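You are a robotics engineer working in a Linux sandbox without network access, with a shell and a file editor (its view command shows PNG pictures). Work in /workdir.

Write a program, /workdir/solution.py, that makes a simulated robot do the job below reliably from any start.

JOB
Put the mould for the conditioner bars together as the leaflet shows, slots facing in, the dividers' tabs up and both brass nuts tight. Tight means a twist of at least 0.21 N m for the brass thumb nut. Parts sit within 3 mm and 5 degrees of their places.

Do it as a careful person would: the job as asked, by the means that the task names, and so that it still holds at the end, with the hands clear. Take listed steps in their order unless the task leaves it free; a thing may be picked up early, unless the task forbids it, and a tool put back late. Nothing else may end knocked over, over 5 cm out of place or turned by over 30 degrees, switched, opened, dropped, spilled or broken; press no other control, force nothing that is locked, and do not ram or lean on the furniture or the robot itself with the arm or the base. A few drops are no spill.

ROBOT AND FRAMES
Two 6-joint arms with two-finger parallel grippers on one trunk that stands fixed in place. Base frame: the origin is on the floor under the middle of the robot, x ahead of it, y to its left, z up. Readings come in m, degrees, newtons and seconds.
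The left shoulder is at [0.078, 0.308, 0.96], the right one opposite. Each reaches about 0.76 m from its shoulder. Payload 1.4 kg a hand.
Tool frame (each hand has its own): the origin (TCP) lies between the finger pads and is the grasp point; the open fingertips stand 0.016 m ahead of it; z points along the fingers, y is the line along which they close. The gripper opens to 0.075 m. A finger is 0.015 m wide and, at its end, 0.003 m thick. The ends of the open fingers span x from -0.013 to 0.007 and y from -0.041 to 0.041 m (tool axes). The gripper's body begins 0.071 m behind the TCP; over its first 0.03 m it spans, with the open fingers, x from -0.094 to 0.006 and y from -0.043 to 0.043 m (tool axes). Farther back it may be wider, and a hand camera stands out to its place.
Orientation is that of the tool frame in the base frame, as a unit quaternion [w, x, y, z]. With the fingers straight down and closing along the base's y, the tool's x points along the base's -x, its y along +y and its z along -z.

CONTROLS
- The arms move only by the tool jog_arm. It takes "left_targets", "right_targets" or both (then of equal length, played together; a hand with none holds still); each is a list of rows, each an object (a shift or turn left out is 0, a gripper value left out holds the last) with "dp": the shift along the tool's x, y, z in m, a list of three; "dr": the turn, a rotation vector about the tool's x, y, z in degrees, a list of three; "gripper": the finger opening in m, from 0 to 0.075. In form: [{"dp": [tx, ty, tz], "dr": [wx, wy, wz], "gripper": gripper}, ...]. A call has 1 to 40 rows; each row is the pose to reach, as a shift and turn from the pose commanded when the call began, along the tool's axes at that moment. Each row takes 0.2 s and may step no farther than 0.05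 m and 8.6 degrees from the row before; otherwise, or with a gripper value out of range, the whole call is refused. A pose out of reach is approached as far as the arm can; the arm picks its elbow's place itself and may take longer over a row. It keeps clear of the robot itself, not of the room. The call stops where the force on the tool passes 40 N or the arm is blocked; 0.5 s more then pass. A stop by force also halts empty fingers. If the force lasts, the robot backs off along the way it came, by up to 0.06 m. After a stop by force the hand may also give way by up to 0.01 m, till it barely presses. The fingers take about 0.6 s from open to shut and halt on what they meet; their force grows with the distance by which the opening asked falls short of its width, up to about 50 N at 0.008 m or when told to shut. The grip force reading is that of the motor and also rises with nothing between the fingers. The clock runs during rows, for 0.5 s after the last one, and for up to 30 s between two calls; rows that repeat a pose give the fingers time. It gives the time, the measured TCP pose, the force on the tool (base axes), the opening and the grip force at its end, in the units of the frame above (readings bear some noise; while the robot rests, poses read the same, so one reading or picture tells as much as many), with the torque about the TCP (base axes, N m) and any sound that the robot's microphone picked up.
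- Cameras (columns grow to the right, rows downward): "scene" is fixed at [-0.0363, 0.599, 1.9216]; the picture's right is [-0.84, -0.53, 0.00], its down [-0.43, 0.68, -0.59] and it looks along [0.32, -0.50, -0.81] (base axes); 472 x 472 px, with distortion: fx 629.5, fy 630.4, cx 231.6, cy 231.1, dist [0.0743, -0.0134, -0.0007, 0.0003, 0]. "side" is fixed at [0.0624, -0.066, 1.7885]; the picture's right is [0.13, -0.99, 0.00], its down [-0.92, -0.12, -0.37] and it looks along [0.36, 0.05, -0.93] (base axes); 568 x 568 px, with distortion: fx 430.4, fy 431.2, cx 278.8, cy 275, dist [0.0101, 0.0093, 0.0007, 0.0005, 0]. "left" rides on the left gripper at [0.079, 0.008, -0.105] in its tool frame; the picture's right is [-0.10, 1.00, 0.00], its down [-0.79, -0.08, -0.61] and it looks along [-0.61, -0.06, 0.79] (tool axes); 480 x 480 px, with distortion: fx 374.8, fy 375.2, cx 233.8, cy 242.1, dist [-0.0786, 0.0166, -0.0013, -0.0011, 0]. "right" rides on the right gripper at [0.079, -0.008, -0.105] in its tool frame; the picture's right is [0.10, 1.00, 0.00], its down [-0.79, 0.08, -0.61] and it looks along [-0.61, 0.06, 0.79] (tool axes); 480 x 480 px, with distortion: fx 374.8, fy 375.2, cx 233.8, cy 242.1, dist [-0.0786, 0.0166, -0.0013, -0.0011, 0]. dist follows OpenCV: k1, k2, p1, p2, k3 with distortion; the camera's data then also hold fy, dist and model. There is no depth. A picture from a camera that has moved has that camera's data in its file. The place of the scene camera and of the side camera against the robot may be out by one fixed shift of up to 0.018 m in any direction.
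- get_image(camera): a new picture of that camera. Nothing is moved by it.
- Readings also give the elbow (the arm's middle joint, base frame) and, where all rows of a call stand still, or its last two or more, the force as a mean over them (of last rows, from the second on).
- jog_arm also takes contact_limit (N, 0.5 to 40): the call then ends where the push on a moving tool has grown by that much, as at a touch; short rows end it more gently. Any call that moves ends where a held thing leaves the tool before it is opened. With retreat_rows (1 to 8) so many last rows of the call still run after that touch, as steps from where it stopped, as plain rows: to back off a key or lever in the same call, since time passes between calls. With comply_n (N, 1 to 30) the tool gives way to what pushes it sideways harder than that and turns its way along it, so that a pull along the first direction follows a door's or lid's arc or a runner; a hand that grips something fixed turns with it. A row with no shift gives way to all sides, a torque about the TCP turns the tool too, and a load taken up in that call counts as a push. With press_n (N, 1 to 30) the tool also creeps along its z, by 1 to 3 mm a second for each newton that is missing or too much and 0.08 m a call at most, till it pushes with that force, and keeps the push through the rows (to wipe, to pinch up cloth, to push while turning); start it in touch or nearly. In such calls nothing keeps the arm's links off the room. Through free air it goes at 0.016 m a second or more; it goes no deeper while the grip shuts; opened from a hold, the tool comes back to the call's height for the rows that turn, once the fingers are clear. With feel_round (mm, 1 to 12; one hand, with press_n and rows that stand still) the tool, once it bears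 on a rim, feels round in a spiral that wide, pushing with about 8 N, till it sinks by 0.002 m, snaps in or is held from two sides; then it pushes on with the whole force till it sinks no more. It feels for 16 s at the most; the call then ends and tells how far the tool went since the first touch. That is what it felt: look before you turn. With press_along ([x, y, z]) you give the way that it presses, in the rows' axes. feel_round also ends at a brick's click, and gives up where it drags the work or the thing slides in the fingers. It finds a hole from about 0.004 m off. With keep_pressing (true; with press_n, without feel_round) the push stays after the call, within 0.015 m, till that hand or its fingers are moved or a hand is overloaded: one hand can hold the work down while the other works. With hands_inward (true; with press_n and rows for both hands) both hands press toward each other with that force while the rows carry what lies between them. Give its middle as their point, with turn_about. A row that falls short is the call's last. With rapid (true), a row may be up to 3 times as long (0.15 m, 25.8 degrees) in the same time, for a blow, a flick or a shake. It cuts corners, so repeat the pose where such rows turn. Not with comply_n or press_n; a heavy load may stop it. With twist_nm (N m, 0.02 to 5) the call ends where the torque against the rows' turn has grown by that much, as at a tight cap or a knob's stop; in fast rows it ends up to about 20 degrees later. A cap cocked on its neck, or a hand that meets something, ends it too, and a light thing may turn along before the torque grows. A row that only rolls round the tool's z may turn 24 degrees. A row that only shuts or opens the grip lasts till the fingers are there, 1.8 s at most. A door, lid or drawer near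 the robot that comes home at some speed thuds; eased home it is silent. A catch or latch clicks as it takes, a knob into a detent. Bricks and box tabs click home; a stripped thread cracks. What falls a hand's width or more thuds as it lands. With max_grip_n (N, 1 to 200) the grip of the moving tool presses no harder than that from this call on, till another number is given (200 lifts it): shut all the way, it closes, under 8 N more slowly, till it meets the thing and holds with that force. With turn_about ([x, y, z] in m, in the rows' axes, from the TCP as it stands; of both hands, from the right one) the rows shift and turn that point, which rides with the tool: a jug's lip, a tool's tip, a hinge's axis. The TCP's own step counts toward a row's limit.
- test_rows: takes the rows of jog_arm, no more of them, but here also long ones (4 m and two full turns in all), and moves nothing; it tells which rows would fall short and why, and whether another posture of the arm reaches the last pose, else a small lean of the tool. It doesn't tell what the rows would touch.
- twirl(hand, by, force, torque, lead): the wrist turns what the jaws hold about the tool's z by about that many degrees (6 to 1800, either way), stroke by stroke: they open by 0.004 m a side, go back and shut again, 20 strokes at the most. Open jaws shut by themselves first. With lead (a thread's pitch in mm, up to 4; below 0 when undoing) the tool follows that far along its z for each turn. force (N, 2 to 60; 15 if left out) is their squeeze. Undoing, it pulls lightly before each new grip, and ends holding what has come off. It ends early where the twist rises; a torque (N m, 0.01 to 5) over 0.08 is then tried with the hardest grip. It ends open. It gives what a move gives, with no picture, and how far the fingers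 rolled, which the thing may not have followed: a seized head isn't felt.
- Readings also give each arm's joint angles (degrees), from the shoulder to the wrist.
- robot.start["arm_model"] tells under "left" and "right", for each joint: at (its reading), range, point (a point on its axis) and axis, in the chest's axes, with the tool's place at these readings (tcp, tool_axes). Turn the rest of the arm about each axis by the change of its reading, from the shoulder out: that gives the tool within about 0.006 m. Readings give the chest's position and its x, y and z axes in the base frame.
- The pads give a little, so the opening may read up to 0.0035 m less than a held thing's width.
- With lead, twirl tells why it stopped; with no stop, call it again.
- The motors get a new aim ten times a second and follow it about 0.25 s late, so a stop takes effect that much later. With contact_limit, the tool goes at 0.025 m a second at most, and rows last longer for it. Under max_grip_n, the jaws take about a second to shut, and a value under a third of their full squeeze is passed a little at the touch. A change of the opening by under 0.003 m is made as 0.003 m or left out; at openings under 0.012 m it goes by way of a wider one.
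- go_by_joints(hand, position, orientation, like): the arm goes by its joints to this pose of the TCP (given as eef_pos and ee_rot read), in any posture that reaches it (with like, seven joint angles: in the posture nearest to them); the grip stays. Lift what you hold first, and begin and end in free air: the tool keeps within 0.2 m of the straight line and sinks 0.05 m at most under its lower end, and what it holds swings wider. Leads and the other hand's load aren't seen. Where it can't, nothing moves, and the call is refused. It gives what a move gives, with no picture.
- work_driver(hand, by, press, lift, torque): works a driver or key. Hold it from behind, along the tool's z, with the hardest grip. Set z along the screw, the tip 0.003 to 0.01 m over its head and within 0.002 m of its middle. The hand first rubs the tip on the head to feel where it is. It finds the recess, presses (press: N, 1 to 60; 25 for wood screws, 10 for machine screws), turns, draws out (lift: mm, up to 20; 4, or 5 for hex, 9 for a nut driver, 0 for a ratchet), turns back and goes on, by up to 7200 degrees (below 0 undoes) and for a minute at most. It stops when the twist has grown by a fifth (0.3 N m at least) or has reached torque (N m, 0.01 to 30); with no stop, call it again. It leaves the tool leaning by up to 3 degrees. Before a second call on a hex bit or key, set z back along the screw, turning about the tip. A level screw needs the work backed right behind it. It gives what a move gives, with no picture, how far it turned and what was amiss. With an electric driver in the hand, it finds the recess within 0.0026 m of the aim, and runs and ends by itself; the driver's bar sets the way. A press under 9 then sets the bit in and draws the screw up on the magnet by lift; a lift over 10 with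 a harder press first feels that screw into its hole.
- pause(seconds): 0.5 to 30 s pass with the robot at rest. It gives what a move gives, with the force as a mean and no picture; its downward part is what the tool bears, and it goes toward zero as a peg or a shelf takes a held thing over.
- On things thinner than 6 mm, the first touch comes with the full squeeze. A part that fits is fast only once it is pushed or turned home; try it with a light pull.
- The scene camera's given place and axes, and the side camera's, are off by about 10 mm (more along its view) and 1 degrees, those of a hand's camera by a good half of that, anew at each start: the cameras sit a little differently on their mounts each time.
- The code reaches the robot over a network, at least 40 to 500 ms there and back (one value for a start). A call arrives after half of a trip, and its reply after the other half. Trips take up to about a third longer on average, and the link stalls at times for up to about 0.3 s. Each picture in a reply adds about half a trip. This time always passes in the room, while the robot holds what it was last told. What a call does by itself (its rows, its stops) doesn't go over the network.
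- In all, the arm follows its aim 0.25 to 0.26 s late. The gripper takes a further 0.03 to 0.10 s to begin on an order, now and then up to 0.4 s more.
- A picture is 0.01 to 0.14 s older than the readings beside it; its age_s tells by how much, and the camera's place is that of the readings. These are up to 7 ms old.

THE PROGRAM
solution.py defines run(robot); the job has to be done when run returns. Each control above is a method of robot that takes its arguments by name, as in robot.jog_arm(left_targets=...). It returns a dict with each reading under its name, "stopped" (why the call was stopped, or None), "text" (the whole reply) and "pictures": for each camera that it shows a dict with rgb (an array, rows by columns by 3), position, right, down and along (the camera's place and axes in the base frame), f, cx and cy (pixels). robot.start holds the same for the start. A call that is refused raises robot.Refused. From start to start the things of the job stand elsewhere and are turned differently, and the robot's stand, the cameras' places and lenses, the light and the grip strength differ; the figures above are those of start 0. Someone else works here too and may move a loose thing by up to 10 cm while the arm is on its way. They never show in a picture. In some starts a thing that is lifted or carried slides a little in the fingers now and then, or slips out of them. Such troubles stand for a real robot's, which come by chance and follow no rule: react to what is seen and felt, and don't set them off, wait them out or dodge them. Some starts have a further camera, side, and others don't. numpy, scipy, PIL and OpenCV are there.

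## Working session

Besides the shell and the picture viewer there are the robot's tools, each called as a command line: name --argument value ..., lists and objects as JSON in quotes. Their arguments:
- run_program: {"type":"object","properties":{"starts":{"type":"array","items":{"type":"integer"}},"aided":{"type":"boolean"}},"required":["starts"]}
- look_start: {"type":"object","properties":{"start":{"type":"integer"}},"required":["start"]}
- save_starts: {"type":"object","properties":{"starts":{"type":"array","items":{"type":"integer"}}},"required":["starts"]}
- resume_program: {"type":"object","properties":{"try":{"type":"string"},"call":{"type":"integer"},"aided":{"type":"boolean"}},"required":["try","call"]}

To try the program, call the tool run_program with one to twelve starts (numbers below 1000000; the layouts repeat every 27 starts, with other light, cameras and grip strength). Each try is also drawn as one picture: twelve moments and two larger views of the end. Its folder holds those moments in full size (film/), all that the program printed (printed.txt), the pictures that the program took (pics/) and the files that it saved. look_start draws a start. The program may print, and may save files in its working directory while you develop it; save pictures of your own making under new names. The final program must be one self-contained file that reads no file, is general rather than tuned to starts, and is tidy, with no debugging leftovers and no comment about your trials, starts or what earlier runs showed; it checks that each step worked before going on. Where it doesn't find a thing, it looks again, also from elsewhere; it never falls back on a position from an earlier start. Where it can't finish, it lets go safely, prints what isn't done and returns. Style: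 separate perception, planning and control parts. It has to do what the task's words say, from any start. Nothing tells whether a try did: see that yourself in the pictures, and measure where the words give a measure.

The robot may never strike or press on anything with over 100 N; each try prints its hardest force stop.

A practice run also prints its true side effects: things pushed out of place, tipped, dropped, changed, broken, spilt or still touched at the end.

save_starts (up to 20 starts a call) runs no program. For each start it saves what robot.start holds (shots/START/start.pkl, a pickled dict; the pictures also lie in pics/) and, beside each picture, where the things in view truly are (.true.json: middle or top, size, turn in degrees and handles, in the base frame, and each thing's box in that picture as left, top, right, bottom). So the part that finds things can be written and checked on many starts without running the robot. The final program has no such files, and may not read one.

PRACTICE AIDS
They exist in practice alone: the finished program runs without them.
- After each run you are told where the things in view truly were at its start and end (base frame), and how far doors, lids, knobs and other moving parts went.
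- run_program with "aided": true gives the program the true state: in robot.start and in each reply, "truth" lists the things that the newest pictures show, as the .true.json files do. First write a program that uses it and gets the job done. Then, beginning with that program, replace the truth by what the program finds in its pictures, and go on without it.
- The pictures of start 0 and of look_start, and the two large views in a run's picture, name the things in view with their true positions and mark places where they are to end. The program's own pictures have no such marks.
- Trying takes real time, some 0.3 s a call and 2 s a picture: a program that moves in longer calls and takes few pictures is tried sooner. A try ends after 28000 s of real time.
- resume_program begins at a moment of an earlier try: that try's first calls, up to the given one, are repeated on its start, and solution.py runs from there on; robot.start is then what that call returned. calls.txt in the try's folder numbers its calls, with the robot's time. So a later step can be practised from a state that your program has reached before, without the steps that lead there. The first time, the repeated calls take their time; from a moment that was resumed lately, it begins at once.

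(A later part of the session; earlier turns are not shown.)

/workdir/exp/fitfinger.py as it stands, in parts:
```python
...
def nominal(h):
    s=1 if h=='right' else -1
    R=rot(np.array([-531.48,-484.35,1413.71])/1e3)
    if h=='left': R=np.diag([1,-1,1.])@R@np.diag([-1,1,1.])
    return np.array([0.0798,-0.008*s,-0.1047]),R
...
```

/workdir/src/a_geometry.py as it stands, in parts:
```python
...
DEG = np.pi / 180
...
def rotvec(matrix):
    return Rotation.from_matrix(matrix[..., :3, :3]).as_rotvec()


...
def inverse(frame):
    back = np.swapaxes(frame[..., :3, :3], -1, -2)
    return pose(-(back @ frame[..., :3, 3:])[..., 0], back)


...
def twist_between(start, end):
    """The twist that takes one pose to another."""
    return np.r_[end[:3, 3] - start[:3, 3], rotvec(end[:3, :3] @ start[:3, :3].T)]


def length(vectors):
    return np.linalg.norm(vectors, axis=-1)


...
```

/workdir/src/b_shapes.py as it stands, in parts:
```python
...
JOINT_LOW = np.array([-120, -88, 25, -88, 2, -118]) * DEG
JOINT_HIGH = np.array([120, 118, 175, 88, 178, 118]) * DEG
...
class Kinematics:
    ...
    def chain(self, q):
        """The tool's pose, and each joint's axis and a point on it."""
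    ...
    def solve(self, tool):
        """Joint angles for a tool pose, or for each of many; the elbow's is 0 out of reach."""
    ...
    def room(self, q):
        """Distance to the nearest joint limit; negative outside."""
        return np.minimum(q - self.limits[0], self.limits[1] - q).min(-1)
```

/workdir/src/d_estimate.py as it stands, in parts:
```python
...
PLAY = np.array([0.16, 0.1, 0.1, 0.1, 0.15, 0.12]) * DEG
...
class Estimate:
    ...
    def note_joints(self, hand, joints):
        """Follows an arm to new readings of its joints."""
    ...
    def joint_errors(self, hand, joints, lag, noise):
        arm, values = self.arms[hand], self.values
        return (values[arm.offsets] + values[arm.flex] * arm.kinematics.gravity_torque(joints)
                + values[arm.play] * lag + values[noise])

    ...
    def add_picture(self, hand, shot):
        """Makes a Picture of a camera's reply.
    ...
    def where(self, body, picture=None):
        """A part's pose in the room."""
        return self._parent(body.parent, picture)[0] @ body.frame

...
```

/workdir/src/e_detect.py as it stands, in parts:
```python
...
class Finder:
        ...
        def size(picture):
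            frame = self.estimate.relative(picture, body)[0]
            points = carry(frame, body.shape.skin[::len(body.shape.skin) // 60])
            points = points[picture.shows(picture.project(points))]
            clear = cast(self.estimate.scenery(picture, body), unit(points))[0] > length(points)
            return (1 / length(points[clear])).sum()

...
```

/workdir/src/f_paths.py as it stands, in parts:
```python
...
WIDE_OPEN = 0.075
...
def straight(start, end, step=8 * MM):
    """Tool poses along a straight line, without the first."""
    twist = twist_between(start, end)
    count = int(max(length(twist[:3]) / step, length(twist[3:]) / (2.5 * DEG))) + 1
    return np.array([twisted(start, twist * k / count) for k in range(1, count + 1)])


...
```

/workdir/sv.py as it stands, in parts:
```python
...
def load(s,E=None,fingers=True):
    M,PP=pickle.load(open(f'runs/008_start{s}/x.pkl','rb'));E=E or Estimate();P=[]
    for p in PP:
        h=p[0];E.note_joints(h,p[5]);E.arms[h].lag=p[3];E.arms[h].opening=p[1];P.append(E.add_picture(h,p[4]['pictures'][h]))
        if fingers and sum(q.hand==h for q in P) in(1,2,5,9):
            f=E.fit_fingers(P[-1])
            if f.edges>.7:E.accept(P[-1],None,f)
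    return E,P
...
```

```bash
cd /workdir && cat src/e_detect.py && cat exp/x1.py exp/x_log.py dev.py sv.py t6.py lib.py build.py
```

```text
# ======================================================================================
# Perception: finding parts anywhere on the table
# ======================================================================================

class Grid:
    """A raster over the table; rows run along x and columns along y."""

    def __init__(self, cell, low=(0.18, -0.80), high=(0.88, 0.66)):
        self.cell, self.low = cell, np.array(low)
        self.shape = tuple(np.ceil((np.array(high) - low) / cell).astype(int))
        self.points = np.stack(np.indices(self.shape), -1) * cell + self.low

    def index(self, points):
        """Row and column of the cell that each point lies over."""
        cells = np.rint((points[..., :2] - self.low) / self.cell).astype(int)
        return cells[..., 0].clip(0, self.shape[0] - 1), cells[..., 1].clip(0, self.shape[1] - 1)

    def fill(self, image, corners, value):
        """Paints the convex outline of points into a raster."""
        cells = np.rint((corners[:, 1::-1] - self.low[::-1]) / self.cell * 16).astype(np.int32)
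        cv2.fillConvexPoly(image, cv2.convexHull(cells), value, cv2.LINE_8, 4)


DEBUG = False
MAP = Grid(2.5 * MM)
FLIP_X, FLIP_Z = turns(0, np.pi), turns(2, np.pi)
UPRIGHT, ON_BACK, ON_FACE = np.eye(3), turns(0, np.pi / 2), turns(0, -np.pi / 2)

# The ways in which each shape can rest on a level surface, in groups that look alike from afar.
RESTS = {
    BASE: [[UPRIGHT]],
    SIDE: [[UPRIGHT, FLIP_Z], [ON_BACK, FLIP_Z @ ON_BACK, ON_FACE, FLIP_Z @ ON_FACE]],
    WALL: [[UPRIGHT], [ON_BACK, FLIP_Z @ ON_BACK]],
    DIVIDER: [[UPRIGHT], [ON_BACK], [FLIP_Z @ ON_BACK]],
    BAR: [[UPRIGHT, FLIP_X, ON_BACK, ON_FACE]],
    NUT: [[UPRIGHT, FLIP_X] + [turns(2, yaw * DEG) @ turns(1, tilt * DEG)
                               for tilt in (53, 90) for yaw in range(0, 360, 30)]],
}


def resting(shape, rotation, centre, level):
    """The pose of a shape, turned so, with its middle over a point and its foot on a level."""
    return pose(np.r_[centre[:2] - (rotation @ shape.centre)[:2],
                      level - (shape.corners @ rotation[2]).min()], rotation)


def plan_view(picture, camera, layers, z):
    """A picture's layers as they fall on a level plane over the table."""
    coarse = MAP.points[::4, ::4]
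    points = carry(inverse(camera), np.dstack([coarse, np.full(coarse.shape[:2], z)]))
    pixels = picture.project(points).astype(np.float32)
    pixels = cv2.warpAffine(pixels, np.diag([4.0, 4.0, 1])[:2], MAP.shape[::-1],
                            borderValue=(-1e4, -1e4))
    return cv2.remap(layers, pixels, None, cv2.INTER_LINEAR)


class Evidence:
    """For each spot over the table, the share of pictures that show a material there.

    Parts that are known already explain their own colour, and hide what lies behind them.
    """

    def __init__(self, estimate, pictures, material, likely=1.0):
        self.views, self.levels, self.likely = [], {}, likely
        for picture in pictures:
            colour = picture.materials[material]
            known = estimate.scenery(picture)[3:]
            explained = silhouette(picture, [k for k in known if k[0].material == material], 2)
            clear = ~silhouette(picture, estimate.gripper(picture), 6) & ~explained
            clear &= ~silhouette(picture, known) | (colour > 0.5)
            self.views.append((picture, estimate.camera(picture),
                               np.dstack([colour * clear, clear]).astype(np.float32)))

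    def sums(self, z):
        return sum(plan_view(*view, z) for view in self.views)

    def at(self, z):
        key = round(z / (4 * MM))
        if key not in self.levels:
            sums = self.sums(key * 4 * MM)
            self.levels[key] = self.likely * sums[..., 0] / (sums[..., 1] + 0.3)
        return self.levels[key]


def footprint_kernel(shape, rotation, height):
    """Weights that favour a shape's section at a height over its foot, and not its surround."""
    half = int((shape.radius + 16 * MM) / MAP.cell)
    fine = (np.stack(np.indices((4 * half + 2,) * 2), -1) - 2 * half - 0.5) * MAP.cell / 2
    points = carry(inverse(resting(shape, rotation, np.zeros(2), 0)),
                   np.dstack([fine, np.full(fine.shape[:2], height)]))
    inside = np.minimum.reduce([solid.depth(points) for solid in shape.solids
                                if solid.material == shape.material]) < 0.5 * MM
    if shape is BASE:
        inside &= shape.depth(points + 3 * MM * Z) > 0
    inside = cv2.resize(inside.astype(np.float32), (2 * half + 1,) * 2, interpolation=cv2.INTER_AREA)
    grown = [cv2.dilate(inside, np.ones((k, k), np.uint8)) > 0.1 for k in (3, 9)]
    surround = grown[1] & ~grown[0]
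    return (inside / inside.sum() - 0.6 * surround / surround.sum()).astype(np.float32)


def candidates(evidence, shape, rotation, level, count):
    """The best matches of a resting shape as (score, middle, yaw)."""
    tall = np.ptp(shape.corners @ rotation[2])
    heights = ([(SLAB_TOP - 1) * MM] if shape is BASE else [0.7 * tall] if tall < 0.025
               else [0.028, 0.016, 0.042])
    layers = [evidence.at(level + height) for height in heights]
    rows, columns = np.nonzero(np.min(layers, 0) > 0.25)
    if not len(rows):
        return []
    kernel = footprint_kernel(shape, rotation, heights[0])
    half = len(kernel) // 2
    window = np.s_[max(rows.min() - half, 0):rows.max() + half,
                   max(columns.min() - half, 0):columns.max() + half]
    layer = np.mean(layers, 0)[window]
    yaws = [0] if shape is NUT else np.arange(0, 180, 3 if shape.radius > 0.1 else 6)
    spins = [cv2.getRotationMatrix2D((half, half), float(yaw), 1) for yaw in yaws]
    scores = [cv2.filter2D(layer, -1, cv2.warpAffine(kernel, spin, kernel.shape),
                           borderType=cv2.BORDER_CONSTANT) for spin in spins]
    best, found = np.max(scores, 0), []
    for _ in range(count):
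        row, column = np.unravel_index(best.argmax(), best.shape)
        found.append((best[row, column], MAP.points[window][row, column],
                      yaws[np.argmax([s[row, column] for s in scores])] * DEG))
        cv2.circle(best, (int(column), int(row)), 9, -1.0, -1)
    return found


class Finder:
    """Finds parts in sets of pictures and enters them in the estimate."""

    def __init__(self, estimate):
        self.estimate = estimate
        self.boards = np.zeros(MAP.shape, bool)
        self.likely = np.ones(MAP.shape, np.float32)

    def map_boards(self, pictures):
        """Notes where the wooden boards lie; parts are looked for on and around them."""
        sums = Evidence(self.estimate, pictures, "board").sums(BOARD_Z)
        wood = (sums[..., 0] > 0.5 * sums[..., 1]) & (sums[..., 1] > 0.5)
        wood = cv2.morphologyEx(wood.astype(np.uint8), cv2.MORPH_OPEN, np.ones((7, 7), np.uint8))
        count, labels = cv2.connectedComponents(cv2.dilate(wood, np.ones((13, 13), np.uint8)))
        boards = np.zeros(MAP.shape, np.uint8)
        for label in range(1, count):
            points = MAP.points[(labels == label) & (wood > 0)].astype(np.float32)
            if len(points) * MAP.cell ** 2 > 0.012:
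                MAP.fill(boards, cv2.boxPoints(cv2.minAreaRect(points)), 1)
        self.boards = boards > 0
        if boards.any():
            MAP.fill(boards, MAP.points[self.boards], 1)
            distance = cv2.distanceTransform(1 - boards, cv2.DIST_L2, 3) * MAP.cell
            self.likely = above(-distance, -0.17, 0.05).astype(np.float32)

    def support(self, shape, rotation, centre):
        """The level that a shape's middle rests over, and whether it may straddle an edge."""
        points = carry(resting(shape, rotation, centre, 0), shape.skin)
        share = self.boards[MAP.index(points)].mean()
        return TABLE_Z + (BOARD_Z - TABLE_Z) * above(share, 0.45, 0.25), 0.01 < share < 0.99

    def best_views(self, body, pictures, count):
        """The pictures that show the most of a part."""
        def size(picture):
            frame = self.estimate.relative(picture, body)[0]
            points = carry(frame, body.shape.skin[::len(body.shape.skin) // 60])
            points = points[picture.shows(picture.project(points))]
            clear = cast(self.estimate.scenery(picture, body), unit(points))[0] > length(points)
            return (1 / length(points[clear])).sum()

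        sizes = np.array([size(picture) for picture in pictures])
        return [pictures[k] for k in np.argsort(-sizes)[:count] if sizes[k] > 0.2 * sizes.max()]

    def confirm(self, body, pictures):
        """Takes a part's convincing fits into the estimate; gives the mean merit of all fits."""
        merits, weights = [0.0], [5.0]
        for picture in pictures:
            fit = self.estimate.fit(picture, body, attempts=2 if body.shape.radius > 0.1 else 1)
            if convincing(fit):
                self.estimate.accept(picture, body, fit)
            if fit:
                merits.append(max(merit(fit), 0))
                weights.append(np.sqrt(fit.count) * 4)
        return np.average(merits, weights=weights)

    def best_pose(self, body, guesses, pictures):
        """Tries (pose, covariance) guesses for a part; gives the best one's merit and its guess."""
        saved = self.estimate.snapshot()
        merits = np.zeros(len(guesses))
        alive = range(len(guesses))
        for views, survivors in ((1, 6), (4, 1))[len(guesses) <= 6:]:
            self.estimate.assume(body, None, *guesses[alive[0]])
            chosen = self.best_views(body, pictures, views)
            for k in alive:
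                self.estimate.assume(body, None, *guesses[k])
                merits[k] = self.confirm(body, chosen) - 0.01 * (k > 0)
                self.estimate.restore(saved)
            alive = sorted(alive, key=lambda k: -merits[k])[:survivors]
        return merits[alive[0]], guesses[alive[0]]

    def guesses(self, shape, rotations, centre, yaw):
        """Poses, with their covariances, for a shape that rests about there."""
        out = []
        for rotation in rotations:
            rotation = turns(2, yaw) @ rotation
            level, straddles = self.support(shape, rotation, centre)
            if shape is BASE:
                level, covariance = TABLE_Z, spread((25, 25, 0.3), (0.05, 0.05, 4))
            elif shape is NUT:
                lying = abs(rotation[2, 2]) < 0.9
                lean = 9 if straddles else 4 if lying else 2
                covariance = spread((4, 4, 3 if straddles else 1.5), (lean, lean, 14))
            else:
                lean = 8 if shape is BAR else 4
                covariance = spread((4, 4, 3), (lean, lean, 4)) if straddles else spread((4, 4, 1), (1, 1, 4))
                covariance[:3, :3] += np.outer(rotation[:, 0], rotation[:, 0]) * (0.1 * shape.radius) ** 2
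            out.append((resting(shape, rotation, centre, level), covariance))
        return out

    def find(self, shape, pictures, wanted=1, least=0.33):
        """Enters instances of a shape that the estimate doesn't hold yet, and gives them."""
        found = []
        level = TABLE_Z if shape is BASE else BOARD_Z - 2 * MM
        for bar, groups in ((0.5, RESTS[shape][:1]), (least, RESTS[shape])):
            while len(found) < wanted:
                evidence = Evidence(self.estimate, pictures, shape.material, self.likely)
                options = [(rotations, centre, yaw) for rotations in groups
                           for score, centre, yaw in candidates(evidence, shape, rotations[0], level, 4)
                           if score > 0.1]
                body = self.best_option(shape, options, pictures, bar)
                if body is None:
                    break
                found.append(body)
        return found

    def best_option(self, shape, options, pictures, least):
        """Enters the best of some (rotations, middle, yaw) at which a shape may rest."""
        body = self.estimate.add_body(shape, pose(), spread(1, 1))
        best_merit, best = least, None
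        for rotations, centre, yaw in options:
            body.in_holder = shape is DIVIDER and rotations[0] is UPRIGHT
            quality, guess = self.best_pose(body, self.guesses(shape, rotations, centre, yaw), pictures)
            if DEBUG: print(shape.name, len(rotations), centre, round(yaw/DEG), '%.2f' % quality)
            if quality > best_merit:
                best_merit, best = quality, (guess, body.in_holder)
            if best_merit > 0.5:
                break
        if best is None:
            self.estimate.forget(body)
            return None
        self.estimate.assume(body, None, *best[0])
        body.in_holder = best[1]
        body.merit = self.confirm(body, self.best_views(body, pictures, 5))
        return body

    def refine(self, body, pictures):
        """Takes in a part's clearest fits first, since each narrows the search for the next."""
        waiting = list(pictures)
        for least in (0.8, 0.72, 0.6):
            for picture in list(waiting):
                fit = self.estimate.fit(picture, body, attempts=5)
                if convincing(fit) and fit.edges > least:
                    self.estimate.accept(picture, body, fit)
                    waiting.remove(picture)
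        return [picture for picture in pictures if picture not in waiting]

    def find_base(self, pictures):
        """Finds the base in its clearest picture; the other pictures then set both arms right."""
        def area(picture):
            return Evidence(self.estimate, [picture], BASE.material).sums(BOARD_Z)[..., 0].sum()

        def score(picture):
            evidence = Evidence(self.estimate, [picture], BASE.material)
            return max([0] + [match[0] for match in candidates(evidence, BASE, UPRIGHT, TABLE_Z, 1)])

        for first in sorted(sorted(pictures, key=area)[-10:], key=score, reverse=True)[:5]:
            saved = self.estimate.snapshot()
            for base in self.find(BASE, [first], least=0.42):
                views = self.best_views(base, [p for p in pictures if p is not first], 14)
                used = self.refine(base, views)
                if all(sum(p.hand == hand for p in used) > sum(p.hand == hand for p in views) / 2
                       for hand in HANDS):
                    return base
                self.estimate.restore(saved)
                self.estimate.forget(base)
        return None
def survey_posture(k,slew,r,z,tilt,roll):
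    s=k.sign;R=turns(2,s*slew*DEG)@turns(1,-tilt*DEG)@np.diag([-1.,1,-1])@turns(2,s*roll*DEG)
    return k.solve(pose(k.origin*(1,1,0)+turns(2,s*slew*DEG)@X*r+z*Z,R))
SURV=[(-24,.31,.95,0,0),(-22,.44,.94,8,0),(-24,.57,.94,30,-95),(16,.57,.94,26,-80),(4,.46,.94,10,10),(-2,.57,.94,28,90),(42,.58,.94,30,95),(52,.44,.93,3,70),(36,.45,.94,10,0),(44,.33,.95,0,10),(26,.30,.92,12,-20),(5,.30,.95,0,0)]
def run(robot):
    robot=Logged(robot);E=Estimate();arms={h:Arm(robot,h,E) for h in HANDS};M=[];PP=[]
    try:
        for h,a in arms.items():
            a.follow(swept(a.joints,survey_posture(a.kinematics,-40,.3,.97,0,-30)));M.append((h,a.last_move))
        for h,a in arms.items():
            for v in SURV:
                q=survey_posture(a.kinematics,*v)
                a.follow(swept(a.joints,q));M.append((h,a.last_move));p=a.picture();PP.append((h,a.state.opening,p.joints,p.lag,robot.log[-1][2],a.reading,a.reply))
                if v in SURV[1::4]: a.read(robot.pause(seconds=.5));PP[-1]+=(a.reply,)
            a.follow(swept(a.joints,survey_posture(a.kinematics,-40,.3,.97,0,-30)));M.append((h,a.last_move))
    finally:
        pickle.dump((M,PP),open('x.pkl','wb'));print('t',_time.time()-robot.t,robot.spent,a.reply['time_s'])
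import pickle,time as _time
class Logged:
    def __init__(s,r): s.r=r;s.start=r.start;s.Refused=r.Refused;s.log=[];s.t=_time.time();s.spent=0
    def __getattr__(s,n):
        def f(**k):
            t=_time.time();o=getattr(s.r,n)(**k);s.spent+=_time.time()-t
            s.log.append((n,{a:b for a,b in k.items()},o));return o
        return f
    def save(s): pickle.dump((s.start,s.log),open('log.pkl','wb'))
from lib import *
def draw(pic,placed,scale=2,others=None,col=(0,255,0),g=0.75):
    im=(255*(pic.rgb[...,::-1]/255)**g).astype('u1');im=cv2.resize(im,None,fx=scale,fy=scale,interpolation=cv2.INTER_CUBIC)
    for i,(s,f) in enumerate(placed):
        o=trace(pic,s,f,[p for j,p in enumerate(placed) if j!=i],most=500)
        for u,w in zip(o.pixels,o.inward):
            cv2.circle(im,tuple(np.rint(((u+.5)*scale-.5)*16).astype(int)),12,(0,255,0) if w else (255,255,0),-1,cv2.LINE_AA,4)
    return im
def show(E,pic,scale=2): return draw(pic,E.scenery(pic),scale)
NAMES={'mould base':BASE,'slotted side':SIDE,'end wall':WALL,'pink divider':DIVIDER,'clamp bar':BAR,'brass thumb nut':NUT}
def truth_pose(t):
    s=NAMES[t['name']];R=turns(2,(t['yaw']+(90 if s in(WALL,DIVIDER,BAR) else 0))*DEG)
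    return s,pose(np.array(t['centre'])-R@s.centre,R)
def fs(f): return 'None' if f is None else 'n%3d e%.2f col%.2f con%.2f s%.1f'%(f.count,f.edges,f.colour,f.contrast,f.surprise)
def arm_str(E,h):
    a=E.arms[h];d=twist_between(nominal_eye(h),a.eye)
    return '%s off %s flex %s stand %s eye %s %s'%(h[0],E.values[a.offsets]/DEG,E.values[a.flex][1:]/DEG,E.values[a.stand]/MM,(d[:3]/MM).round(1),d[3:]/DEG)
def classes(p):
    m=p.materials
    return sum(m[k][...,None]*np.array(v) for k,v in dict(pink=(200,100,255),green=(0,255,0),brass=(0,255,255),brown=(0,0,255),board=(0,70,100),dark=(255,0,0),granite=(255,255,255)).items()).clip(0,255).astype('u1')
from dev import *
SS=[3,5,8,10,12,13,14,17,18,20,25,26]
def truths(s):
    return [t for t in json.load(open(f'shots/{s}/pics/000_scene.true.json'))['things'] if t['name'] in NAMES]
def load(s,E=None,fingers=True):
    M,PP=pickle.load(open(f'runs/008_start{s}/x.pkl','rb'));E=E or Estimate();P=[]
    for p in PP:
        h=p[0];E.note_joints(h,p[5]);E.arms[h].lag=p[3];E.arms[h].opening=p[1];P.append(E.add_picture(h,p[4]['pictures'][h]))
        if fingers and sum(q.hand==h for q in P) in(1,2,5,9):
            f=E.fit_fingers(P[-1])
            if f.edges>.7:E.accept(P[-1],None,f)
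    return E,P
def report(E,T,full=False):
    used=set();bad=0;out=[]
    for b in E.bodies:
        F=E.where(b);c=carry(F,b.shape.centre[None])[0];ts=[t for t in T if NAMES[t['name']] is b.shape]
        if not ts: continue
        t=min(ts,key=lambda t:length(c-t['centre']));used.add(id(t));d=(c-t['centre'])/MM;tilt=np.arccos(F[2,2])/DEG
        dy=wrap(heading(F)-heading(truth_pose(t)[1]),np.pi)/DEG*(b.shape is not NUT);out.append(d)
        if full or b.shape is BASE or length(d-out[0])>7 or abs(tilt-t['tilt'])>8 or abs(dy)>4 or getattr(b,'merit',1)<.45: print('  %-9s m%.2f'%(b.shape.name,getattr(b,'merit',0)),d.round(1),'yaw %.1f'%dy,'tilt %.0f/%d'%(tilt,t['tilt']))
    m=[(t['name'],t['centre'],t['tilt']) for t in T if id(t) not in used]
    if m:print('  missing',m)
    return np.array(out)
from sv import *
import io,contextlib
def one(s):
  o=io.StringIO()
  with contextlib.redirect_stdout(o):
    E,P=load(s);t0=time.time();F=Finder(E);F.find_base(P);F.map_boards(P);print('start',s,'base %.1f'%(time.time()-t0),end=' ')
    for sh,n in((SIDE,2),(WALL,2),(DIVIDER,5),(BAR,2),(NUT,2)):
        t0=time.time()
        F.find(sh,P,n)
        print(sh.name,'%.1f'%(time.time()-t0),end=' ')
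    print();report(E,truths(s))
    cv2.imwrite(f'v/boards{s}.png',F.boards.astype('u1')*255)
  return o.getvalue()
if __name__=='__main__':
  from multiprocessing import Pool;cv2.setNumThreads(1)
  for o in Pool(2).map(one,list(map(int,sys.argv[1:])) or SS):print(o,end='')
import glob,pickle,sys,time,json
import os;os.environ["OMP_NUM_THREADS"]=os.environ["OPENBLAS_NUM_THREADS"]="1"
for _f in sorted(glob.glob('/workdir/src/*.py')): exec(compile(open(_f).read(),_f,'exec'))
sys.path.insert(0,'/workdir/exp')
from mont import mont
np.set_printoptions(precision=2,suppress=True,linewidth=170)
import glob,sys
def source(extra=None):
    parts=[open(f).read().strip('\n') for f in sorted(glob.glob('/workdir/src/*.py'))]
    if extra: parts+=[open(e).read().strip('\n') for e in extra]
    return '\n\n\n'.join(parts)+'\n'
if __name__=='__main__':
    open('/workdir/solution.py','w').write(source(sys.argv[1:]))
```

```bash
cd /workdir && cat src/c_picture.py
```

```text
# ======================================================================================
# Perception: pictures and materials
# ======================================================================================

def blur(image, sigma):
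    return cv2.GaussianBlur(image, (0, 0), sigma)


def sample(image, pixels, outside=0.0):
    """Bilinear values of an image at pixel positions (... x 2) of any shape."""
    flat = pixels.reshape(-1, 2).astype(np.float32)
    grid = np.resize(flat, (len(flat) // 1024 + 1, 1024, 2))
    values = cv2.remap(image, grid, None, cv2.INTER_LINEAR, borderValue=(outside,) * 4)
    return values.reshape((-1,) + image.shape[2:])[:len(flat)].reshape(
        pixels.shape[:-1] + image.shape[2:])


def above(value, threshold, softness):
    """A soft step from 0 to 1."""
    return np.clip(0.5 + (value - threshold) / (2 * softness), 0, 1)


def chroma(rgb):
    """The logarithms of red over green and of blue over green."""
    logs = np.log(rgb + 4)
    return logs[..., 0] - logs[..., 1], logs[..., 2] - logs[..., 1]


def white_samples(rgb):
    """The chroma of some of the bright, nearly grey pixels."""
    small = cv2.resize(rgb, (60, 60), interpolation=cv2.INTER_AREA).astype(np.float32)
    red, blue = chroma(small)
    grey = ((small[..., 1] > 0.65 * np.percentile(small[..., 0], 92))
            & (abs(red - 0.04) < 0.12) & (abs(blue + 0.08) < 0.2))
    return np.c_[red[grey], blue[grey]]


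class Picture:
    """A hand camera's picture, with the state of the arm that took it."""

    def __init__(self, shot, hand, joints, lag, opening, slot, white):
        self.rgb = shot["rgb"].astype(np.float32)
        self.focal = np.array([shot["f"], shot.get("fy", shot["f"])])
        self.centre = np.array([shot["cx"], shot["cy"]])
        self.distortion = np.array(shot.get("dist", np.zeros(5)), float)
        self.size = np.array(self.rgb.shape[1::-1])
        self.hand, self.joints, self.lag, self.opening = hand, joints, lag, opening
        self.slot = slot
        self.materials, shade = self._classify(white)
        # For fitting: glancing light makes brown wood and brass look like the boards, and
        # the granite's border is sharpest in its shade.
        self.tones = dict(self.materials, **{
            name: np.minimum(self.materials[name] + 0.4 * self.materials["board"], 1)
            for name in ("brown", "brass")})
        self.borders = dict(self.tones, granite=shade)

    def _classify(self, white):
        """For each material, how much each pixel looks like it, and how dark it is (0 to 1)."""
        soft = blur(self.rgb, 1.0)
        red, blue = chroma(soft)
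        red, blue = red - float(white[0]), blue - float(white[1])
        light = soft.mean(2) / np.percentile(soft[..., 0], 92)
        wood = red + 0.3 * blue - 0.12 * (light - 0.5)
        warm = above(-blue, 0.2, 0.06) * above(red, 0.13, 0.04)
        grey = above(-abs(blur(red, 1.5)), -0.12, 0.04) * above(-abs(blur(blue, 1.5)), -0.2, 0.06)
        speckle = blur(np.sqrt(cv2.cornerMinEigenVal(light, 7).clip(0)), 2.5)
        shade = cv2.morphologyEx(light, cv2.MORPH_OPEN, np.ones((5, 5)))
        rosy = above(red + blue, 0.2, 0.08)
        golden = above(-red - 0.36 * blue, 0.0, 0.04)
        glare = above(soft[..., 0], 245, 6)
        green = above(-red - 0.1 * blue, 0.02, 0.08) * above(-blue, 0.2, 0.08) * (1 - glare)
        materials = {
            "pink": rosy * above(red, 0.22, 0.06),
            "green": green,
            "brass": golden * above(red + glare, 0.08, 0.04) * above(-blue, 0.55 - 0.1 * glare, 0.1),
            "brown": warm * above(wood, 0.165, 0.04) * above(red, 0.24, 0.04) * (1 - rosy),
            "board": warm * above(-wood, -0.19, 0.04) * (1 - golden) * above(light, 0.3, 0.05),
            "dark": (above(-light, -0.44, 0.08) * above(red, -0.14, 0.04) * (1 - green)
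                     * above(0.9 * (0.32 - light).clip(0) - red, -0.11, 0.04)),
            "granite": grey * above(-shade, -0.62, 0.12) * above(speckle, 0.009, 0.003),
        }
        return materials, above(-light, -0.65, 0.25)

    def project(self, points):
        """Pixels of points given in the camera's frame; far outside for those out of sight."""
        plane = points[..., :2] / np.maximum(points[..., 2:], 1e-6)
        plane = np.clip(plane, -1.5, 1.5)
        return self._distort(plane) * self.focal + self.centre

    def pixels_per_metre(self, points):
        """The Jacobian of the projection at each point."""
        pixels = self.project(points)
        return np.stack([(self.project(points + 1e-5 * axis) - pixels) / 1e-5
                         for axis in (X, Y, Z)], -1)

    def rays(self, pixels):
        """Unit directions, in the camera's frame, of pixels."""
        wanted = (pixels - self.centre) / self.focal
        plane = wanted
        for _ in range(5):
            plane = plane + wanted - self._distort(plane)
        return unit(np.concatenate([plane, np.ones_like(plane[..., :1])], -1))

    def _distort(self, plane):
        k1, k2, p1, p2, _ = self.distortion
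        x, y = plane[..., 0], plane[..., 1]
        r2 = x * x + y * y
        gain = 1 + k1 * r2 + k2 * r2 * r2
        return np.stack([x * gain + 2 * p1 * x * y + p2 * (r2 + 2 * x * x),
                         y * gain + p1 * (r2 + 2 * y * y) + 2 * p2 * x * y], -1)

    def shows(self, pixels, margin=6):
        return ((pixels > margin) & (pixels < self.size - 1 - margin)).all(-1)


def silhouette(picture, placed, margin=0):
    """Mask of the pixels that shapes, with their poses in the camera's frame, cover."""
    mask = np.zeros(picture.size[::-1], np.uint8)
    for shape, frame in placed:
        for solid in shape.solids:
            corners = carry(frame, solid.corners)
            if corners[:, 2].min() > -0.05 and corners[:, 2].max() > 0.01:
                pixels = np.rint(picture.project(corners)).astype(np.int32)
                cv2.fillConvexPoly(mask, cv2.convexHull(pixels), 1)
    return cv2.dilate(mask, np.ones((2 * margin + 1,) * 2, np.uint8)) > 0


def cast(placed, rays):
    """For rays from the origin, the range to the first solid and that solid's material.

    placed lists shapes with their poses in the frame of the rays.
    """
    ranges = np.full(len(rays), np.inf)
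    materials = np.full(len(rays), "", dtype="U8")
    for shape, frame in placed:
        eye = -frame[:3, 3] @ frame[:3, :3]
        local = rays @ frame[:3, :3]
        for solid in shape.solids:
            reach = length(solid.centre - eye) ** 2 - solid.radius ** 2
            near = np.flatnonzero(local @ (solid.centre - eye) > (np.sqrt(reach) if reach > 0 else -1))
            if not len(near):
                continue
            slope = local[near] @ solid.planes[:, :3].T + 1e-12
            crossing = -(solid.planes[:, :3] @ eye + solid.planes[:, 3]) / slope
            enter = np.where(slope < 0, crossing, -np.inf).max(1)
            leave = np.where(slope > 0, crossing, np.inf).min(1)
            hit = (enter < leave) & (enter > 0) & (enter < ranges[near])
            ranges[near[hit]], materials[near[hit]] = enter[hit], solid.material
    return ranges, materials


# ======================================================================================
# Perception: fitting a shape to a picture
# ======================================================================================

@dataclass
class Outline:
    """The visible edge points of a shape in a picture."""
    pixels: np.ndarray
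    normals: np.ndarray
    motion: np.ndarray      # pixels per unit of the shape's twist, in the camera's axes
    inward: np.ndarray      # +1 or -1 where only that side is of the shape's material, else 0


@dataclass
class Fit:
    frame: np.ndarray           # the shape's pose in the camera's frame
    information: np.ndarray     # inverse covariance that the picture adds to that pose
    count: int                  # edge points in sight
    edges: float                # share of them that lie on an edge of the picture
    contrast: float             # how well the outline parts the shape's colour from others
    surprise: float             # distance from the prior, in standard deviations
    colour: float = 0.0         # share of the visible faces that have the shape's colour


def convincing(fit):
    """Whether a fit shows that the part is there."""
    return (fit is not None and fit.count >= 25 and fit.edges > 0.42 and fit.colour > 0.4
            and fit.surprise < 5.5)


def merit(fit):
    """How well a fit explains its picture, from about -0.5 to 1."""
    return (fit.edges + fit.colour + fit.contrast - 1.0) / 2 - 0.004 * fit.surprise ** 2


def most_telling(design, count):
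    """Picks rows of a design matrix so that no direction is left to a few of them."""
    if len(design) <= count:
        return np.arange(len(design))
    scaled = design * np.repeat([3 * MM, 2 * DEG], 3)
    leverage = (scaled @ np.linalg.inv(scaled.T @ scaled / len(scaled) + np.eye(6)) * scaled).sum(1)
    chances = leverage + 0.1 * leverage.mean()
    for _ in range(3):
        chances = np.minimum(chances * count / chances.sum(), 1)
    return np.flatnonzero(np.diff(np.floor(np.cumsum(chances)), prepend=0))


def trace(picture, shape, frame, others, most=240):
    """The outline of a shape at a pose in the camera's frame, with others in the way."""
    turn = frame[:3, :3]
    points = carry(frame, shape.points)
    facing = [-(unit(points) * (normals @ turn.T)).sum(1)
              for normals in (shape.normals_a, shape.normals_b)]
    bend = (shape.normals_a * shape.normals_b).sum(1)
    rounded = (bend > 0.9) & (bend < 0.9999)
    chosen = np.where(rounded, facing[0] * facing[1] < 0, np.maximum(*facing) > 0.06)
    chosen = np.flatnonzero(chosen & picture.shows(picture.project(points)))
    points = points[chosen]
    pixels = picture.project(points)
    per_metre = picture.pixels_per_metre(points)
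    along = np.einsum("nij,nj->ni", per_metre, shape.tangents[chosen] @ turn.T)
    normals = unit(along[:, ::-1] * (1, -1))
    motion = np.concatenate([per_metre, np.cross((points - frame[:3, 3])[:, None], per_metre)], -1)
    design = np.einsum("ni,nij->nj", normals, motion)
    foreshortening = length(along) * points[:, 2] / picture.focal[0]
    keep = np.flatnonzero(foreshortening > (np.arange(len(points)) * 0.618034) % 1 * 0.8 + 0.1)
    keep = keep[most_telling(design[keep], 3 * most)]
    placed = others + [(shape, frame)]
    keep = keep[cast(placed, unit(points[keep]))[0] > length(points[keep]) - 0.8 * MM]
    keep = keep[most_telling(design[keep], most)]
    beside = pixels[keep] + np.array([2.5, -2.5])[:, None, None] * normals[keep]
    rays = picture.rays(beside).reshape(-1, 3)
    own = (cast(placed, rays)[1] == shape.material).reshape(2, -1)
    covered = (cast(others, rays)[0].reshape(2, -1) < length(points[keep]) - 4 * MM).any(0)
    keep, own = keep[~covered], own[:, ~covered]
    return Outline(pixels[keep], normals[keep], motion[keep], own[0] * 1.0 - own[1])


def search(score, spread, rounds, count=700):
    """Maximises a score of whitened parameters, with a unit normal prior, by shrinking clouds.

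    score takes the candidates and the present cloud's root covariance.
    """
    mean, root = np.zeros(len(spread)), spread
    for _ in range(rounds):
        cloud = mean + RANDOM.standard_normal((count, len(mean))) @ root.T
        cloud[0] = mean
        order = np.argsort((cloud ** 2).sum(1) / 2 - score(cloud, root))
        elite = cloud[order[:count // 25]]
        mean = cloud[order[0]]
        scatter = (elite - mean).T @ (elite - mean) / len(elite)
        root = np.linalg.cholesky(0.8 * scatter + 0.12 * root @ root.T)
    return mean


def align_by_colour(picture, material, outline, root, offset):
    """A coarse twist that lays the outline on the border of the material's colour."""
    border = np.flatnonzero(outline.inward)
    border = border[np.linspace(0, len(border) - 1, min(len(border), 90)).astype(int)]
    motion = outline.motion[border] @ root
    inward = outline.normals[border] * outline.inward[border, None]
    pixels = outline.pixels[border] - motion @ offset
    layers = {width: blur(picture.tones[material], width) for width in (1, 2, 4, 8)}

    def score(cloud, cloud_root):
        stray = np.sqrt(((motion @ cloud_root) ** 2).sum((1, 2)).mean())
        width = max(w for w in layers if w <= max(stray / 3, 1))
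        moved = pixels + np.einsum("nij,cj->cni", motion, cloud)
        step = (sample(layers[width], moved + (width + 1) * inward)
                - sample(layers[width], moved - (width + 1) * inward))
        return 120 * step.mean(1)

    return search(score, 1.4 * np.eye(6), 9)


def edge_profiles(picture, material, outline, reach):
    """Across each edge point, in half pixels: the picture's gradient, and the colour's step."""
    offsets = np.arange(-2 * reach - 4, 2 * reach + 5) / 2
    tangents = outline.normals[:, ::-1] * (1, -1)
    grid = (outline.pixels[:, None, None] + offsets[:, None, None] * outline.normals[:, None, None]
            + np.arange(-3, 3.1, 1.5)[:, None] * tangents[:, None, None])
    grid = np.clip(grid, 0, picture.size - 1)
    colours = sample(picture.rgb, grid).mean(2)
    change = colours[:, 6:-2] - colours[:, 2:-6] + colours[:, 5:-3] - colours[:, 3:-5]
    grey = change.mean(2)
    gradient = np.sqrt(grey ** 2 + 0.5 * ((change - grey[..., None]) ** 2).sum(2)) / 1.5
    share = sample(picture.borders[material], grid).mean(2)
    return gradient, (share[:, 8:] - share[:, :-8]) * outline.inward[:, None]


def align_by_edges(picture, material, outline, root, offset):
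    """A twist, good to about a pixel, that lays the outline on the picture's edges."""
    motion = np.einsum("ni,nij->nj", outline.normals, outline.motion) @ root
    stray = np.sqrt((motion ** 2).sum(1)).max()
    reach = int(np.clip(3 * stray, 4, 16))
    gradient, step = edge_profiles(picture, material, outline, reach)
    response = gradient / (gradient + 14) + 0.6 * step
    response = np.pad(response - response.mean(1, keepdims=True), ((0, 0), (1, 1)))
    rows = np.arange(len(motion))

    def score(cloud, _):
        columns = np.rint(2 * ((cloud - offset) @ motion.T + reach)).astype(int) + 1
        return min(1.0, 120 / len(rows)) * response[
            rows, np.clip(columns, 0, response.shape[1] - 1)].sum(1)

    narrow = np.linalg.inv(np.eye(6) / 2 + motion.T @ motion / len(rows) / (reach / 2.5) ** 2)
    return search(lambda cloud, r: score(cloud + offset, r) - cloud @ offset,
                  np.linalg.cholesky(narrow), 7) + offset


def nearest_edges(picture, material, outline):
    """For each edge point, the offset of the picture's edge near it and that edge's weight."""
    reach = 3
    gradient, step = edge_profiles(picture, material, outline, reach)
    offsets = np.arange(-2 * reach, 2 * reach + 1) / 2
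    inner = gradient[:, 1:-1]
    peaks = (inner >= gradient[:, :-2]) & (inner > gradient[:, 2:])
    merit = peaks * np.sqrt(inner) * np.exp(-offsets[1:-1] ** 2 / 6) * (1 + step[:, 1:-1].clip(0))
    best = merit.argmax(1) + 1
    before, peak, after = (gradient[np.arange(len(best)), best + k] for k in (-1, 0, 1))
    fraction = np.clip((before - after) / np.minimum(2 * (before + after - 2 * peak), -1e-6), -1, 1)
    return offsets[best] + fraction / 2, (merit.max(1) > 0) * above(peak, 11, 7)


def colour_share(picture, shape, frame, others):
    """The share of a shape's visible area that has its material's colour."""
    mask = silhouette(picture, [(shape, frame)]).astype(np.uint8)
    pixels = np.argwhere(cv2.erode(mask, np.ones((3, 3), np.uint8)))[:, ::-1]
    pixels = pixels[RANDOM.permutation(len(pixels))[:400]]
    rays = picture.rays(pixels)
    ranges, materials = cast([(shape, frame)], rays)
    seen = pixels[(materials == shape.material) & (cast(others, rays)[0] > ranges)]
    return picture.tones[shape.material][seen[:, 1], seen[:, 0]].mean() if len(seen) else 0.0


def fit_outline(picture, material, tracer, frame, covariance):
    """Fits a pose, given its prior in the camera's frame and what traces the outline at a pose.

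    Gives None if little of the outline shows.
    """
    root = np.linalg.cholesky(covariance)
    offset = np.zeros(6)
    outline = tracer(frame)
    for _ in range(2):
        if (np.count_nonzero(outline.inward) < 10
                or ((outline.motion @ root) ** 2).sum((1, 2)).mean() < 4 ** 2):
            break
        before, offset = offset, align_by_colour(picture, material, outline, root, offset)
        jump = length(outline.motion @ root @ (offset - before)).mean()
        outline = tracer(twisted(frame, root @ offset))
        if jump < 8:
            break
    if len(outline.pixels) < 12:
        return None
    offset = align_by_edges(picture, material, outline, root, offset)
    for _ in range(2):
        outline = tracer(twisted(frame, root @ offset))
        if len(outline.pixels) < 12:
            return None
        motion = np.einsum("ni,nij->nj", outline.normals, outline.motion)
        misses, strengths = nearest_edges(picture, material, outline)
        design, wanted = motion @ root, misses + motion @ root @ offset
        for scale in (1.5, 1.0, 0.7, 0.7, 0.7):
            errors = wanted - design @ offset
            weights = strengths / (1 + (errors / scale) ** 2) ** 2
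            weights *= min(1.0, 50 / max(weights.sum(), 1)) / 0.6 ** 2
            offset = np.linalg.solve(np.eye(6) + design.T * weights @ design,
                                     design.T * weights @ wanted)
    step = edge_profiles(picture, material, outline, 0)[1][:, 0]
    return Fit(twisted(frame, root @ offset), motion.T * weights @ motion, len(errors),
               edges=(strengths * (abs(errors) < 1.0)).mean(),
               contrast=step.sum() / max(np.count_nonzero(outline.inward), 1),
               surprise=length(offset))


def fit_shape(picture, shape, frame, covariance, others, attempts=1):
    """The best of some fits; the search is random, and ends once it repeats its best answer."""
    fits = []
    for _ in range(attempts):
        fit = fit_outline(picture, shape.material, lambda at: trace(picture, shape, at, others),
                          frame, covariance)
        if fit is None:
            break
        fit.colour = colour_share(picture, shape, fit.frame, others)
        fits = sorted(fits + [fit], key=merit, reverse=True)
        if len(fits) > 1 and fits[0].edges > 0.6:
            gap = twist_between(fits[0].frame, fits[1].frame)
            if gap @ fits[0].information @ gap < 20:
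                break
    return fits[0] if fits else None


def trace_fingers(picture, tool):
    """The silhouette of both fingers, for the tool's pose in the camera's frame."""
    points, tangents, inward = [], [], []
    for s in (-1, 1):
        corners = (FINGER_OUTLINE * MM + picture.opening / 2 * Y) * (1, s, 1)
        for start, end, count in zip(corners, corners[1:], (30, 5, 3, 16, 20)):
            points += [start + (end - start) * t for t in np.linspace(0, 1, count + 4)[2:-2]]
            tangents += [end - start] * count
            inward += [s] * count
    points = carry(tool, np.array(points))
    pixels, per_metre = picture.project(points), picture.pixels_per_metre(points)
    along = np.einsum("nij,nj->ni", per_metre, np.array(tangents) @ tool[:3, :3].T)
    lever = points - tool[:3, 3]
    motion = np.concatenate([per_metre, np.cross(lever[:, None], per_metre)], -1)
    keep = picture.shows(pixels)
    return Outline(pixels[keep], unit(along[:, ::-1] * (1, -1))[keep], motion[keep],
                   -np.array(inward, float)[keep])
```

```bash
cd /workdir && cat > src/h_arm.py <<'EOF'
# ======================================================================================
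# Control: one soft arm
# ======================================================================================

FRICTION = np.array([0.42, 1.3, 0.85, 0.85, 0.85, 0.85]) * DEG
SAG = np.array([0.08, 0.1, 0.35, 0, 0, 0]) * DEG
# How far each joint may miss a small step; the shoulder and the elbow stick and slip.
COARSENESS = np.array([0.08, 0.4, 0.5, 0.12, 0.12, 0.12]) * DEG
SHOULDER = 1


class Trouble(Exception):
    """A step can't go on as planned."""


class Arm:
    """Moves an arm along joint paths. Each joint is led by the angle that its friction holds
    back, which is learnt from where the moves end.

    Joint angles given to its methods are true ones, as the estimate has them.
    """

    def __init__(self, robot, hand, estimate):
        self.robot, self.hand, self.estimate = robot, hand, estimate
        self.state = estimate.arms[hand]
        self.kinematics, self.nominal = self.state.kinematics, self.state.nominal
        self.lead = np.stack([-SAG, FRICTION], 1)
        self.lead_doubt = np.array([np.diag([f, 0.3 * f]) ** 2 for f in FRICTION])
        self.grip = WIDE_OPEN
        self.read(robot.start)
        self.command = self.reading.copy()

    # ---- readings

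    def read(self, reply):
        """Takes in a reply; the tool's place is read more finely than the joints."""
        joints = np.delete(reply[f"{self.hand}_joint angles"], 2) * DEG
        tool, axes, points = self.nominal.chain(joints)
        lever = np.cross(axes, tool[:3, 3] - points)
        miss = np.array(reply[f"{self.hand}_eef_pos"]) - tool[:3, 3]
        self.reading = joints + lever @ np.linalg.solve(lever.T @ lever + 0.01 * np.eye(3), miss)
        self.estimate.note_joints(self.hand, self.reading)
        self.state.opening = reply[f"{self.hand}_grip_width"]
        self.reply = reply

    @property
    def joints(self):
        state = self.state
        return state.joints + self.estimate.joint_errors(self.hand, state.joints, state.lag, state.noise)

    @property
    def tool(self):
        return self.estimate.tool(self.hand)

    def picture(self):
        shot = self.robot.get_image(camera=self.hand)["pictures"][self.hand]
        return self.estimate.add_picture(self.hand, shot)

    # ---- commands

    def rows(self, commands):
        """jog_arm's rows that lead from the standing command through joint commands."""
        relative = inverse(self.nominal.tool(self.command)) @ self.nominal.tool(commands)
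        return [{"dp": frame[:3, 3].tolist(), "dr": (rotvec(frame) / DEG).tolist(),
                 "gripper": float(self.grip)} for frame in relative]

    def send(self, commands, **options):
        """Plays joint commands, one to a row; steps too long for a row are divided."""
        steps, last = [], self.command
        for command in np.clip(commands, JOINT_LOW - 3 * DEG * (np.arange(6) == 2), JOINT_HIGH):
            twist = twist_between(*self.nominal.tool(np.array([last, command])))
            count = int(max(length(twist[:3]) / 0.045, length(twist[3:]) / (8 * DEG))) + 1
            steps += list(np.linspace(last, command, count + 1)[1:])
            last = command
        for start in range(0, len(steps), 40):
            part = np.array(steps[start:start + 40])
            self.read(self.robot.jog_arm(**{f"{self.hand}_targets": self.rows(part)}, **options))
            self.command = part[-1]
            if self.reply["stopped"] or "out of reach" in self.reply["text"]:
                self.lose_command()
                return False
        return True

    def lose_command(self):
        """After a stop, the standing command is only known to lie near the readings."""
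        self.command = self.reading.copy()
        self.lead_doubt[:, 0, 0] += FRICTION ** 2

    def as_read(self, path):
        """The readings at which the arm truly has these joint angles."""
        state = self.state
        steps = np.diff(np.vstack([self.joints, path]), axis=0)
        out, lag = [], state.lag
        for joints, step in zip(path, steps):
            lag = np.clip(lag - step / PLAY, -1, 1)
            reading = joints - self.estimate.values[state.offsets]
            out.append(joints - self.estimate.joint_errors(self.hand, reading, lag, state.noise))
        return np.array(out)

    def paced(self, goals, pace):
        """Readings along a path, at most pace metres apart, and closer at a long path's ends."""
        goals = np.vstack([self.state.joints, goals])
        tools = self.nominal.tool(goals)
        turn = length(rotvec(tools[1:, :3, :3] @ np.swapaxes(tools[:-1, :3, :3], 1, 2)))
        steps = np.maximum(length(np.diff(tools[:, :3, 3], axis=0)), 0.3 * turn)
        travelled = np.r_[0, np.cumsum(steps + 1e-9)]
        count = int(travelled[-1] / pace) + 1
        marks = np.arange(count + 1.0)
        if count > 3:
            marks = np.sort(np.r_[marks, 0.4, count - 0.4])
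        return np.array([np.interp(marks / count * travelled[-1], travelled, column)
                         for column in goals.T]).T

    def follow(self, path, pace=0.035, free=True, wait=2, extra=0.0):
        """Moves along a joint path, then eases the joints' drive; tells if nothing stopped it.

        A move that may end in a touch isn't free, and teaches nothing about friction.
        extra adds to the lead of the joints that move.
        """
        goals = self.paced(self.as_read(path), pace)
        drives = [np.zeros(6)]
        for step in np.diff(goals, axis=0):
            drives.append(np.clip(drives[-1] + step / (0.04 * DEG), -1, 1))
        commands = (goals + self.lead[:, 0] + (self.lead[:, 1] + extra) * np.array(drives))[1:]
        for waypoint in goals[2:-2]:
            self.estimate.note_joints(self.hand, waypoint)
        done = self.send(np.vstack([commands, [commands[-1]] * wait, goals[-1] + self.lead[:, 0]]))
        if done and free:
            self.learn(commands[-1], drives[-1], (self.reading - goals[0]) * drives[-1] > 0.15 * DEG)
        return done

    def learn(self, command, drive, moved):
        """Updates each moved joint's lead from how far it stayed behind its command."""
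        for j in np.flatnonzero(moved & (abs(drive) == 1)):
            row = np.array([1, drive[j]])
            doubt = self.lead_doubt[j] + np.diag([0.04, 0.02]) ** 2 * DEG ** 2
            gain = doubt @ row / (row @ doubt @ row + (0.25 * FRICTION[j]) ** 2)
            miss = command[j] - self.reading[j] - row @ self.lead[j]
            self.lead[j] += gain * np.clip(miss, -2 * FRICTION[j], 2 * FRICTION[j])
            self.lead_doubt[j] = doubt - np.outer(gain, row @ doubt)

    def glide(self, tool, pace=0.012, **options):
        """Moves the tool along a straight line."""
        path = self.kinematics.solve(straight(self.tool, tool))
        if (self.kinematics.room(path) < -2 * DEG).any():
            raise Trouble("a place is out of reach")
        return self.follow(path, pace, **options)

    def correction(self, joints, miss, point, weights):
        """The change of the fewest and finest joints that takes back a weighted miss.

        miss is the twist about a point that is wanted at these joint angles.
        """
        _, axes, points = self.kinematics.chain(joints)
        design = weights @ np.vstack([np.cross(axes, point - points).T, axes.T])
        best, best_cost = np.zeros(6), length(weights @ miss) ** 2
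        for moving in list(itertools.product((False, True), repeat=6))[1:]:
            columns = design * moving
            change = np.linalg.solve(columns.T @ columns + np.eye(6) / (4 * DEG) ** 2,
                                     columns.T @ weights @ miss)
            cost = (length(weights @ miss - design @ change) ** 2 + ((columns * COARSENESS) ** 2).sum()
                    + (change ** 2).sum() / (4 * DEG) ** 2)
            if cost < best_cost:
                best, best_cost = change, cost
        return best

    def settle(self, aim, weights, tries=6):
        """Nudges the joints until a weighted miss is under 1; gives its last size.

        aim gives the joint angles, the twist wanted there and the point that it is about.
        """
        extra = np.zeros(6)
        for attempt in range(tries + 1):
            joints, miss, point = aim()
            change = self.correction(joints, miss, point, weights)
            if length(weights @ miss) < 1 or attempt == tries or not change.any():
                return length(weights @ miss)
            before = self.reading
            if not self.follow((self.joints + change)[None], wait=1, extra=extra):
                raise Trouble("the arm was stopped")
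            stuck = (change != 0) & (abs(self.reading - before) < 0.3 * abs(change))
            extra = np.where(stuck, extra + 0.15 * FRICTION, 0)

    def settle_at(self, tool, weights, tries=4):
        return self.settle(lambda: (self.joints, twist_between(self.tool, tool), self.tool[:3, 3]),
                           weights, tries)

    def set_grip(self, opening, **options):
        """Moves only the fingers."""
        self.grip = opening
        self.send(np.array([self.command] * 2), **options)
EOF
grep -rn "sealed\|Refused" runs/008_start3/calls.txt | head -3; sed -n 1,12p runs/008_start3/calls.txt | cut -c1-250; ls runs; python - <<'EOF'
import pickle
M,PP=pickle.load(open('/workdir/runs/008_start3/x.pkl','rb'))
r=PP[3][6]
print({k:(v if k!='pictures' else list(v)) for k,v in r.items() if k!='truth'})
EOF
```

```text
1 1.6 s jog_arm
2 3.6 s jog_arm
3 5.5 s jog_arm
4 5.7 s get_image
5 8.3 s jog_arm
6 8.5 s get_image
7 9.8 s pause
8 14.4 s jog_arm
9 14.6 s get_image
10 18.8 s jog_arm
11 19.0 s get_image
12 24.0 s jog_arm
002_start1
004_start0
005_start9
006_start13
006_start14
006_start17
006_start25
006_start3
006_start8
007_start3
008_start10
008_start12
008_start13
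008_start14
008_start17
008_start18
008_start20
008_start25
008_start26
008_start3
008_start5
008_start8
{'stopped': None, 'text': "time_s: 18.8\nleft_eef_pos: [0.6053, 0.1387, 0.9435]\nleft_ee_rot: [0.195, 0.724, 0.651, 0.114]\nleft_contact_force: [1.1, -0.2, 0.4]\nleft_moment: [-0.01, 0.0, 0.01]\nleft_grip_width: 0.0751\nleft_grip_force: 0.2\nleft_joint angles: [21.2, 49.7, 0.0, 46.7, 57.4, 91.6, -75.1]\nleft_elbow: [0.2659, 0.2199, 1.131]\nright_eef_pos: [0.2913, -0.4932, 0.9676]\nright_ee_rot: [-0.001, 0.086, 0.996, 0.003]\nright_contact_force: [1.1, -0.6, -0.8]\nright_moment: [0.0, -0.02, -0.02]\nright_grip_width: 0.0751\nright_grip_force: 0.0\nright_joint angles: [-36.2, 15.2, 0.0, 90.2, 74.9, 89.8, -26.4]\nright_elbow: [0.1319, -0.3529, 1.215]\nleft joints allow a turn about the tool's z of: [40.0, -30.0]\nchest position: [0.0001, -0.0, 0.96]\nchest axes: [[1.0, 0.0, 0.0], [0.0, 1.0, 0.0], [0.0, 0.0, 1.0]]", 'time_s': 18.8, 'left_eef_pos': [0.6053, 0.1387, 0.9435], 'left_ee_rot': [0.195, 0.724, 0.651, 0.114], 'left_contact_force': [1.1, -0.2, 0.4], 'left_moment': [-0.01, 0.0, 0.01], 'left_grip_width': 0.0751, 'left_grip_force': 0.2, 'left_joint angles': [21.2, 49.7, 0.0, 46.7, 57.4, 91.6, -75.1], 'left_elbow': [0.2659, 0.2199, 1.131], 'right_eef_pos': [0.2913, -0.4932, 0.9676], 'right_ee_rot': [-0.001, 0.086, 0.996, 0.003], 'right_contact_force': [1.1, -0.6, -0.8], 'right_moment': [0.0, -0.02, -0.02], 'right_grip_width': 0.0751, 'right_grip_force': 0.0, 'right_joint angles': [-36.2, 15.2, 0.0, 90.2, 74.9, 89.8, -26.4], 'right_elbow': [0.1319, -0.3529, 1.215], "left joints allow a turn about the tool's z of": [40.0, -30.0], 'chest position': [0.0001, -0.0, 0.96], 'chest axes': [[1.0, 0.0, 0.0], [0.0, 1.0, 0.0], [0.0, 0.0, 1.0]], 'pictures': []}
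```

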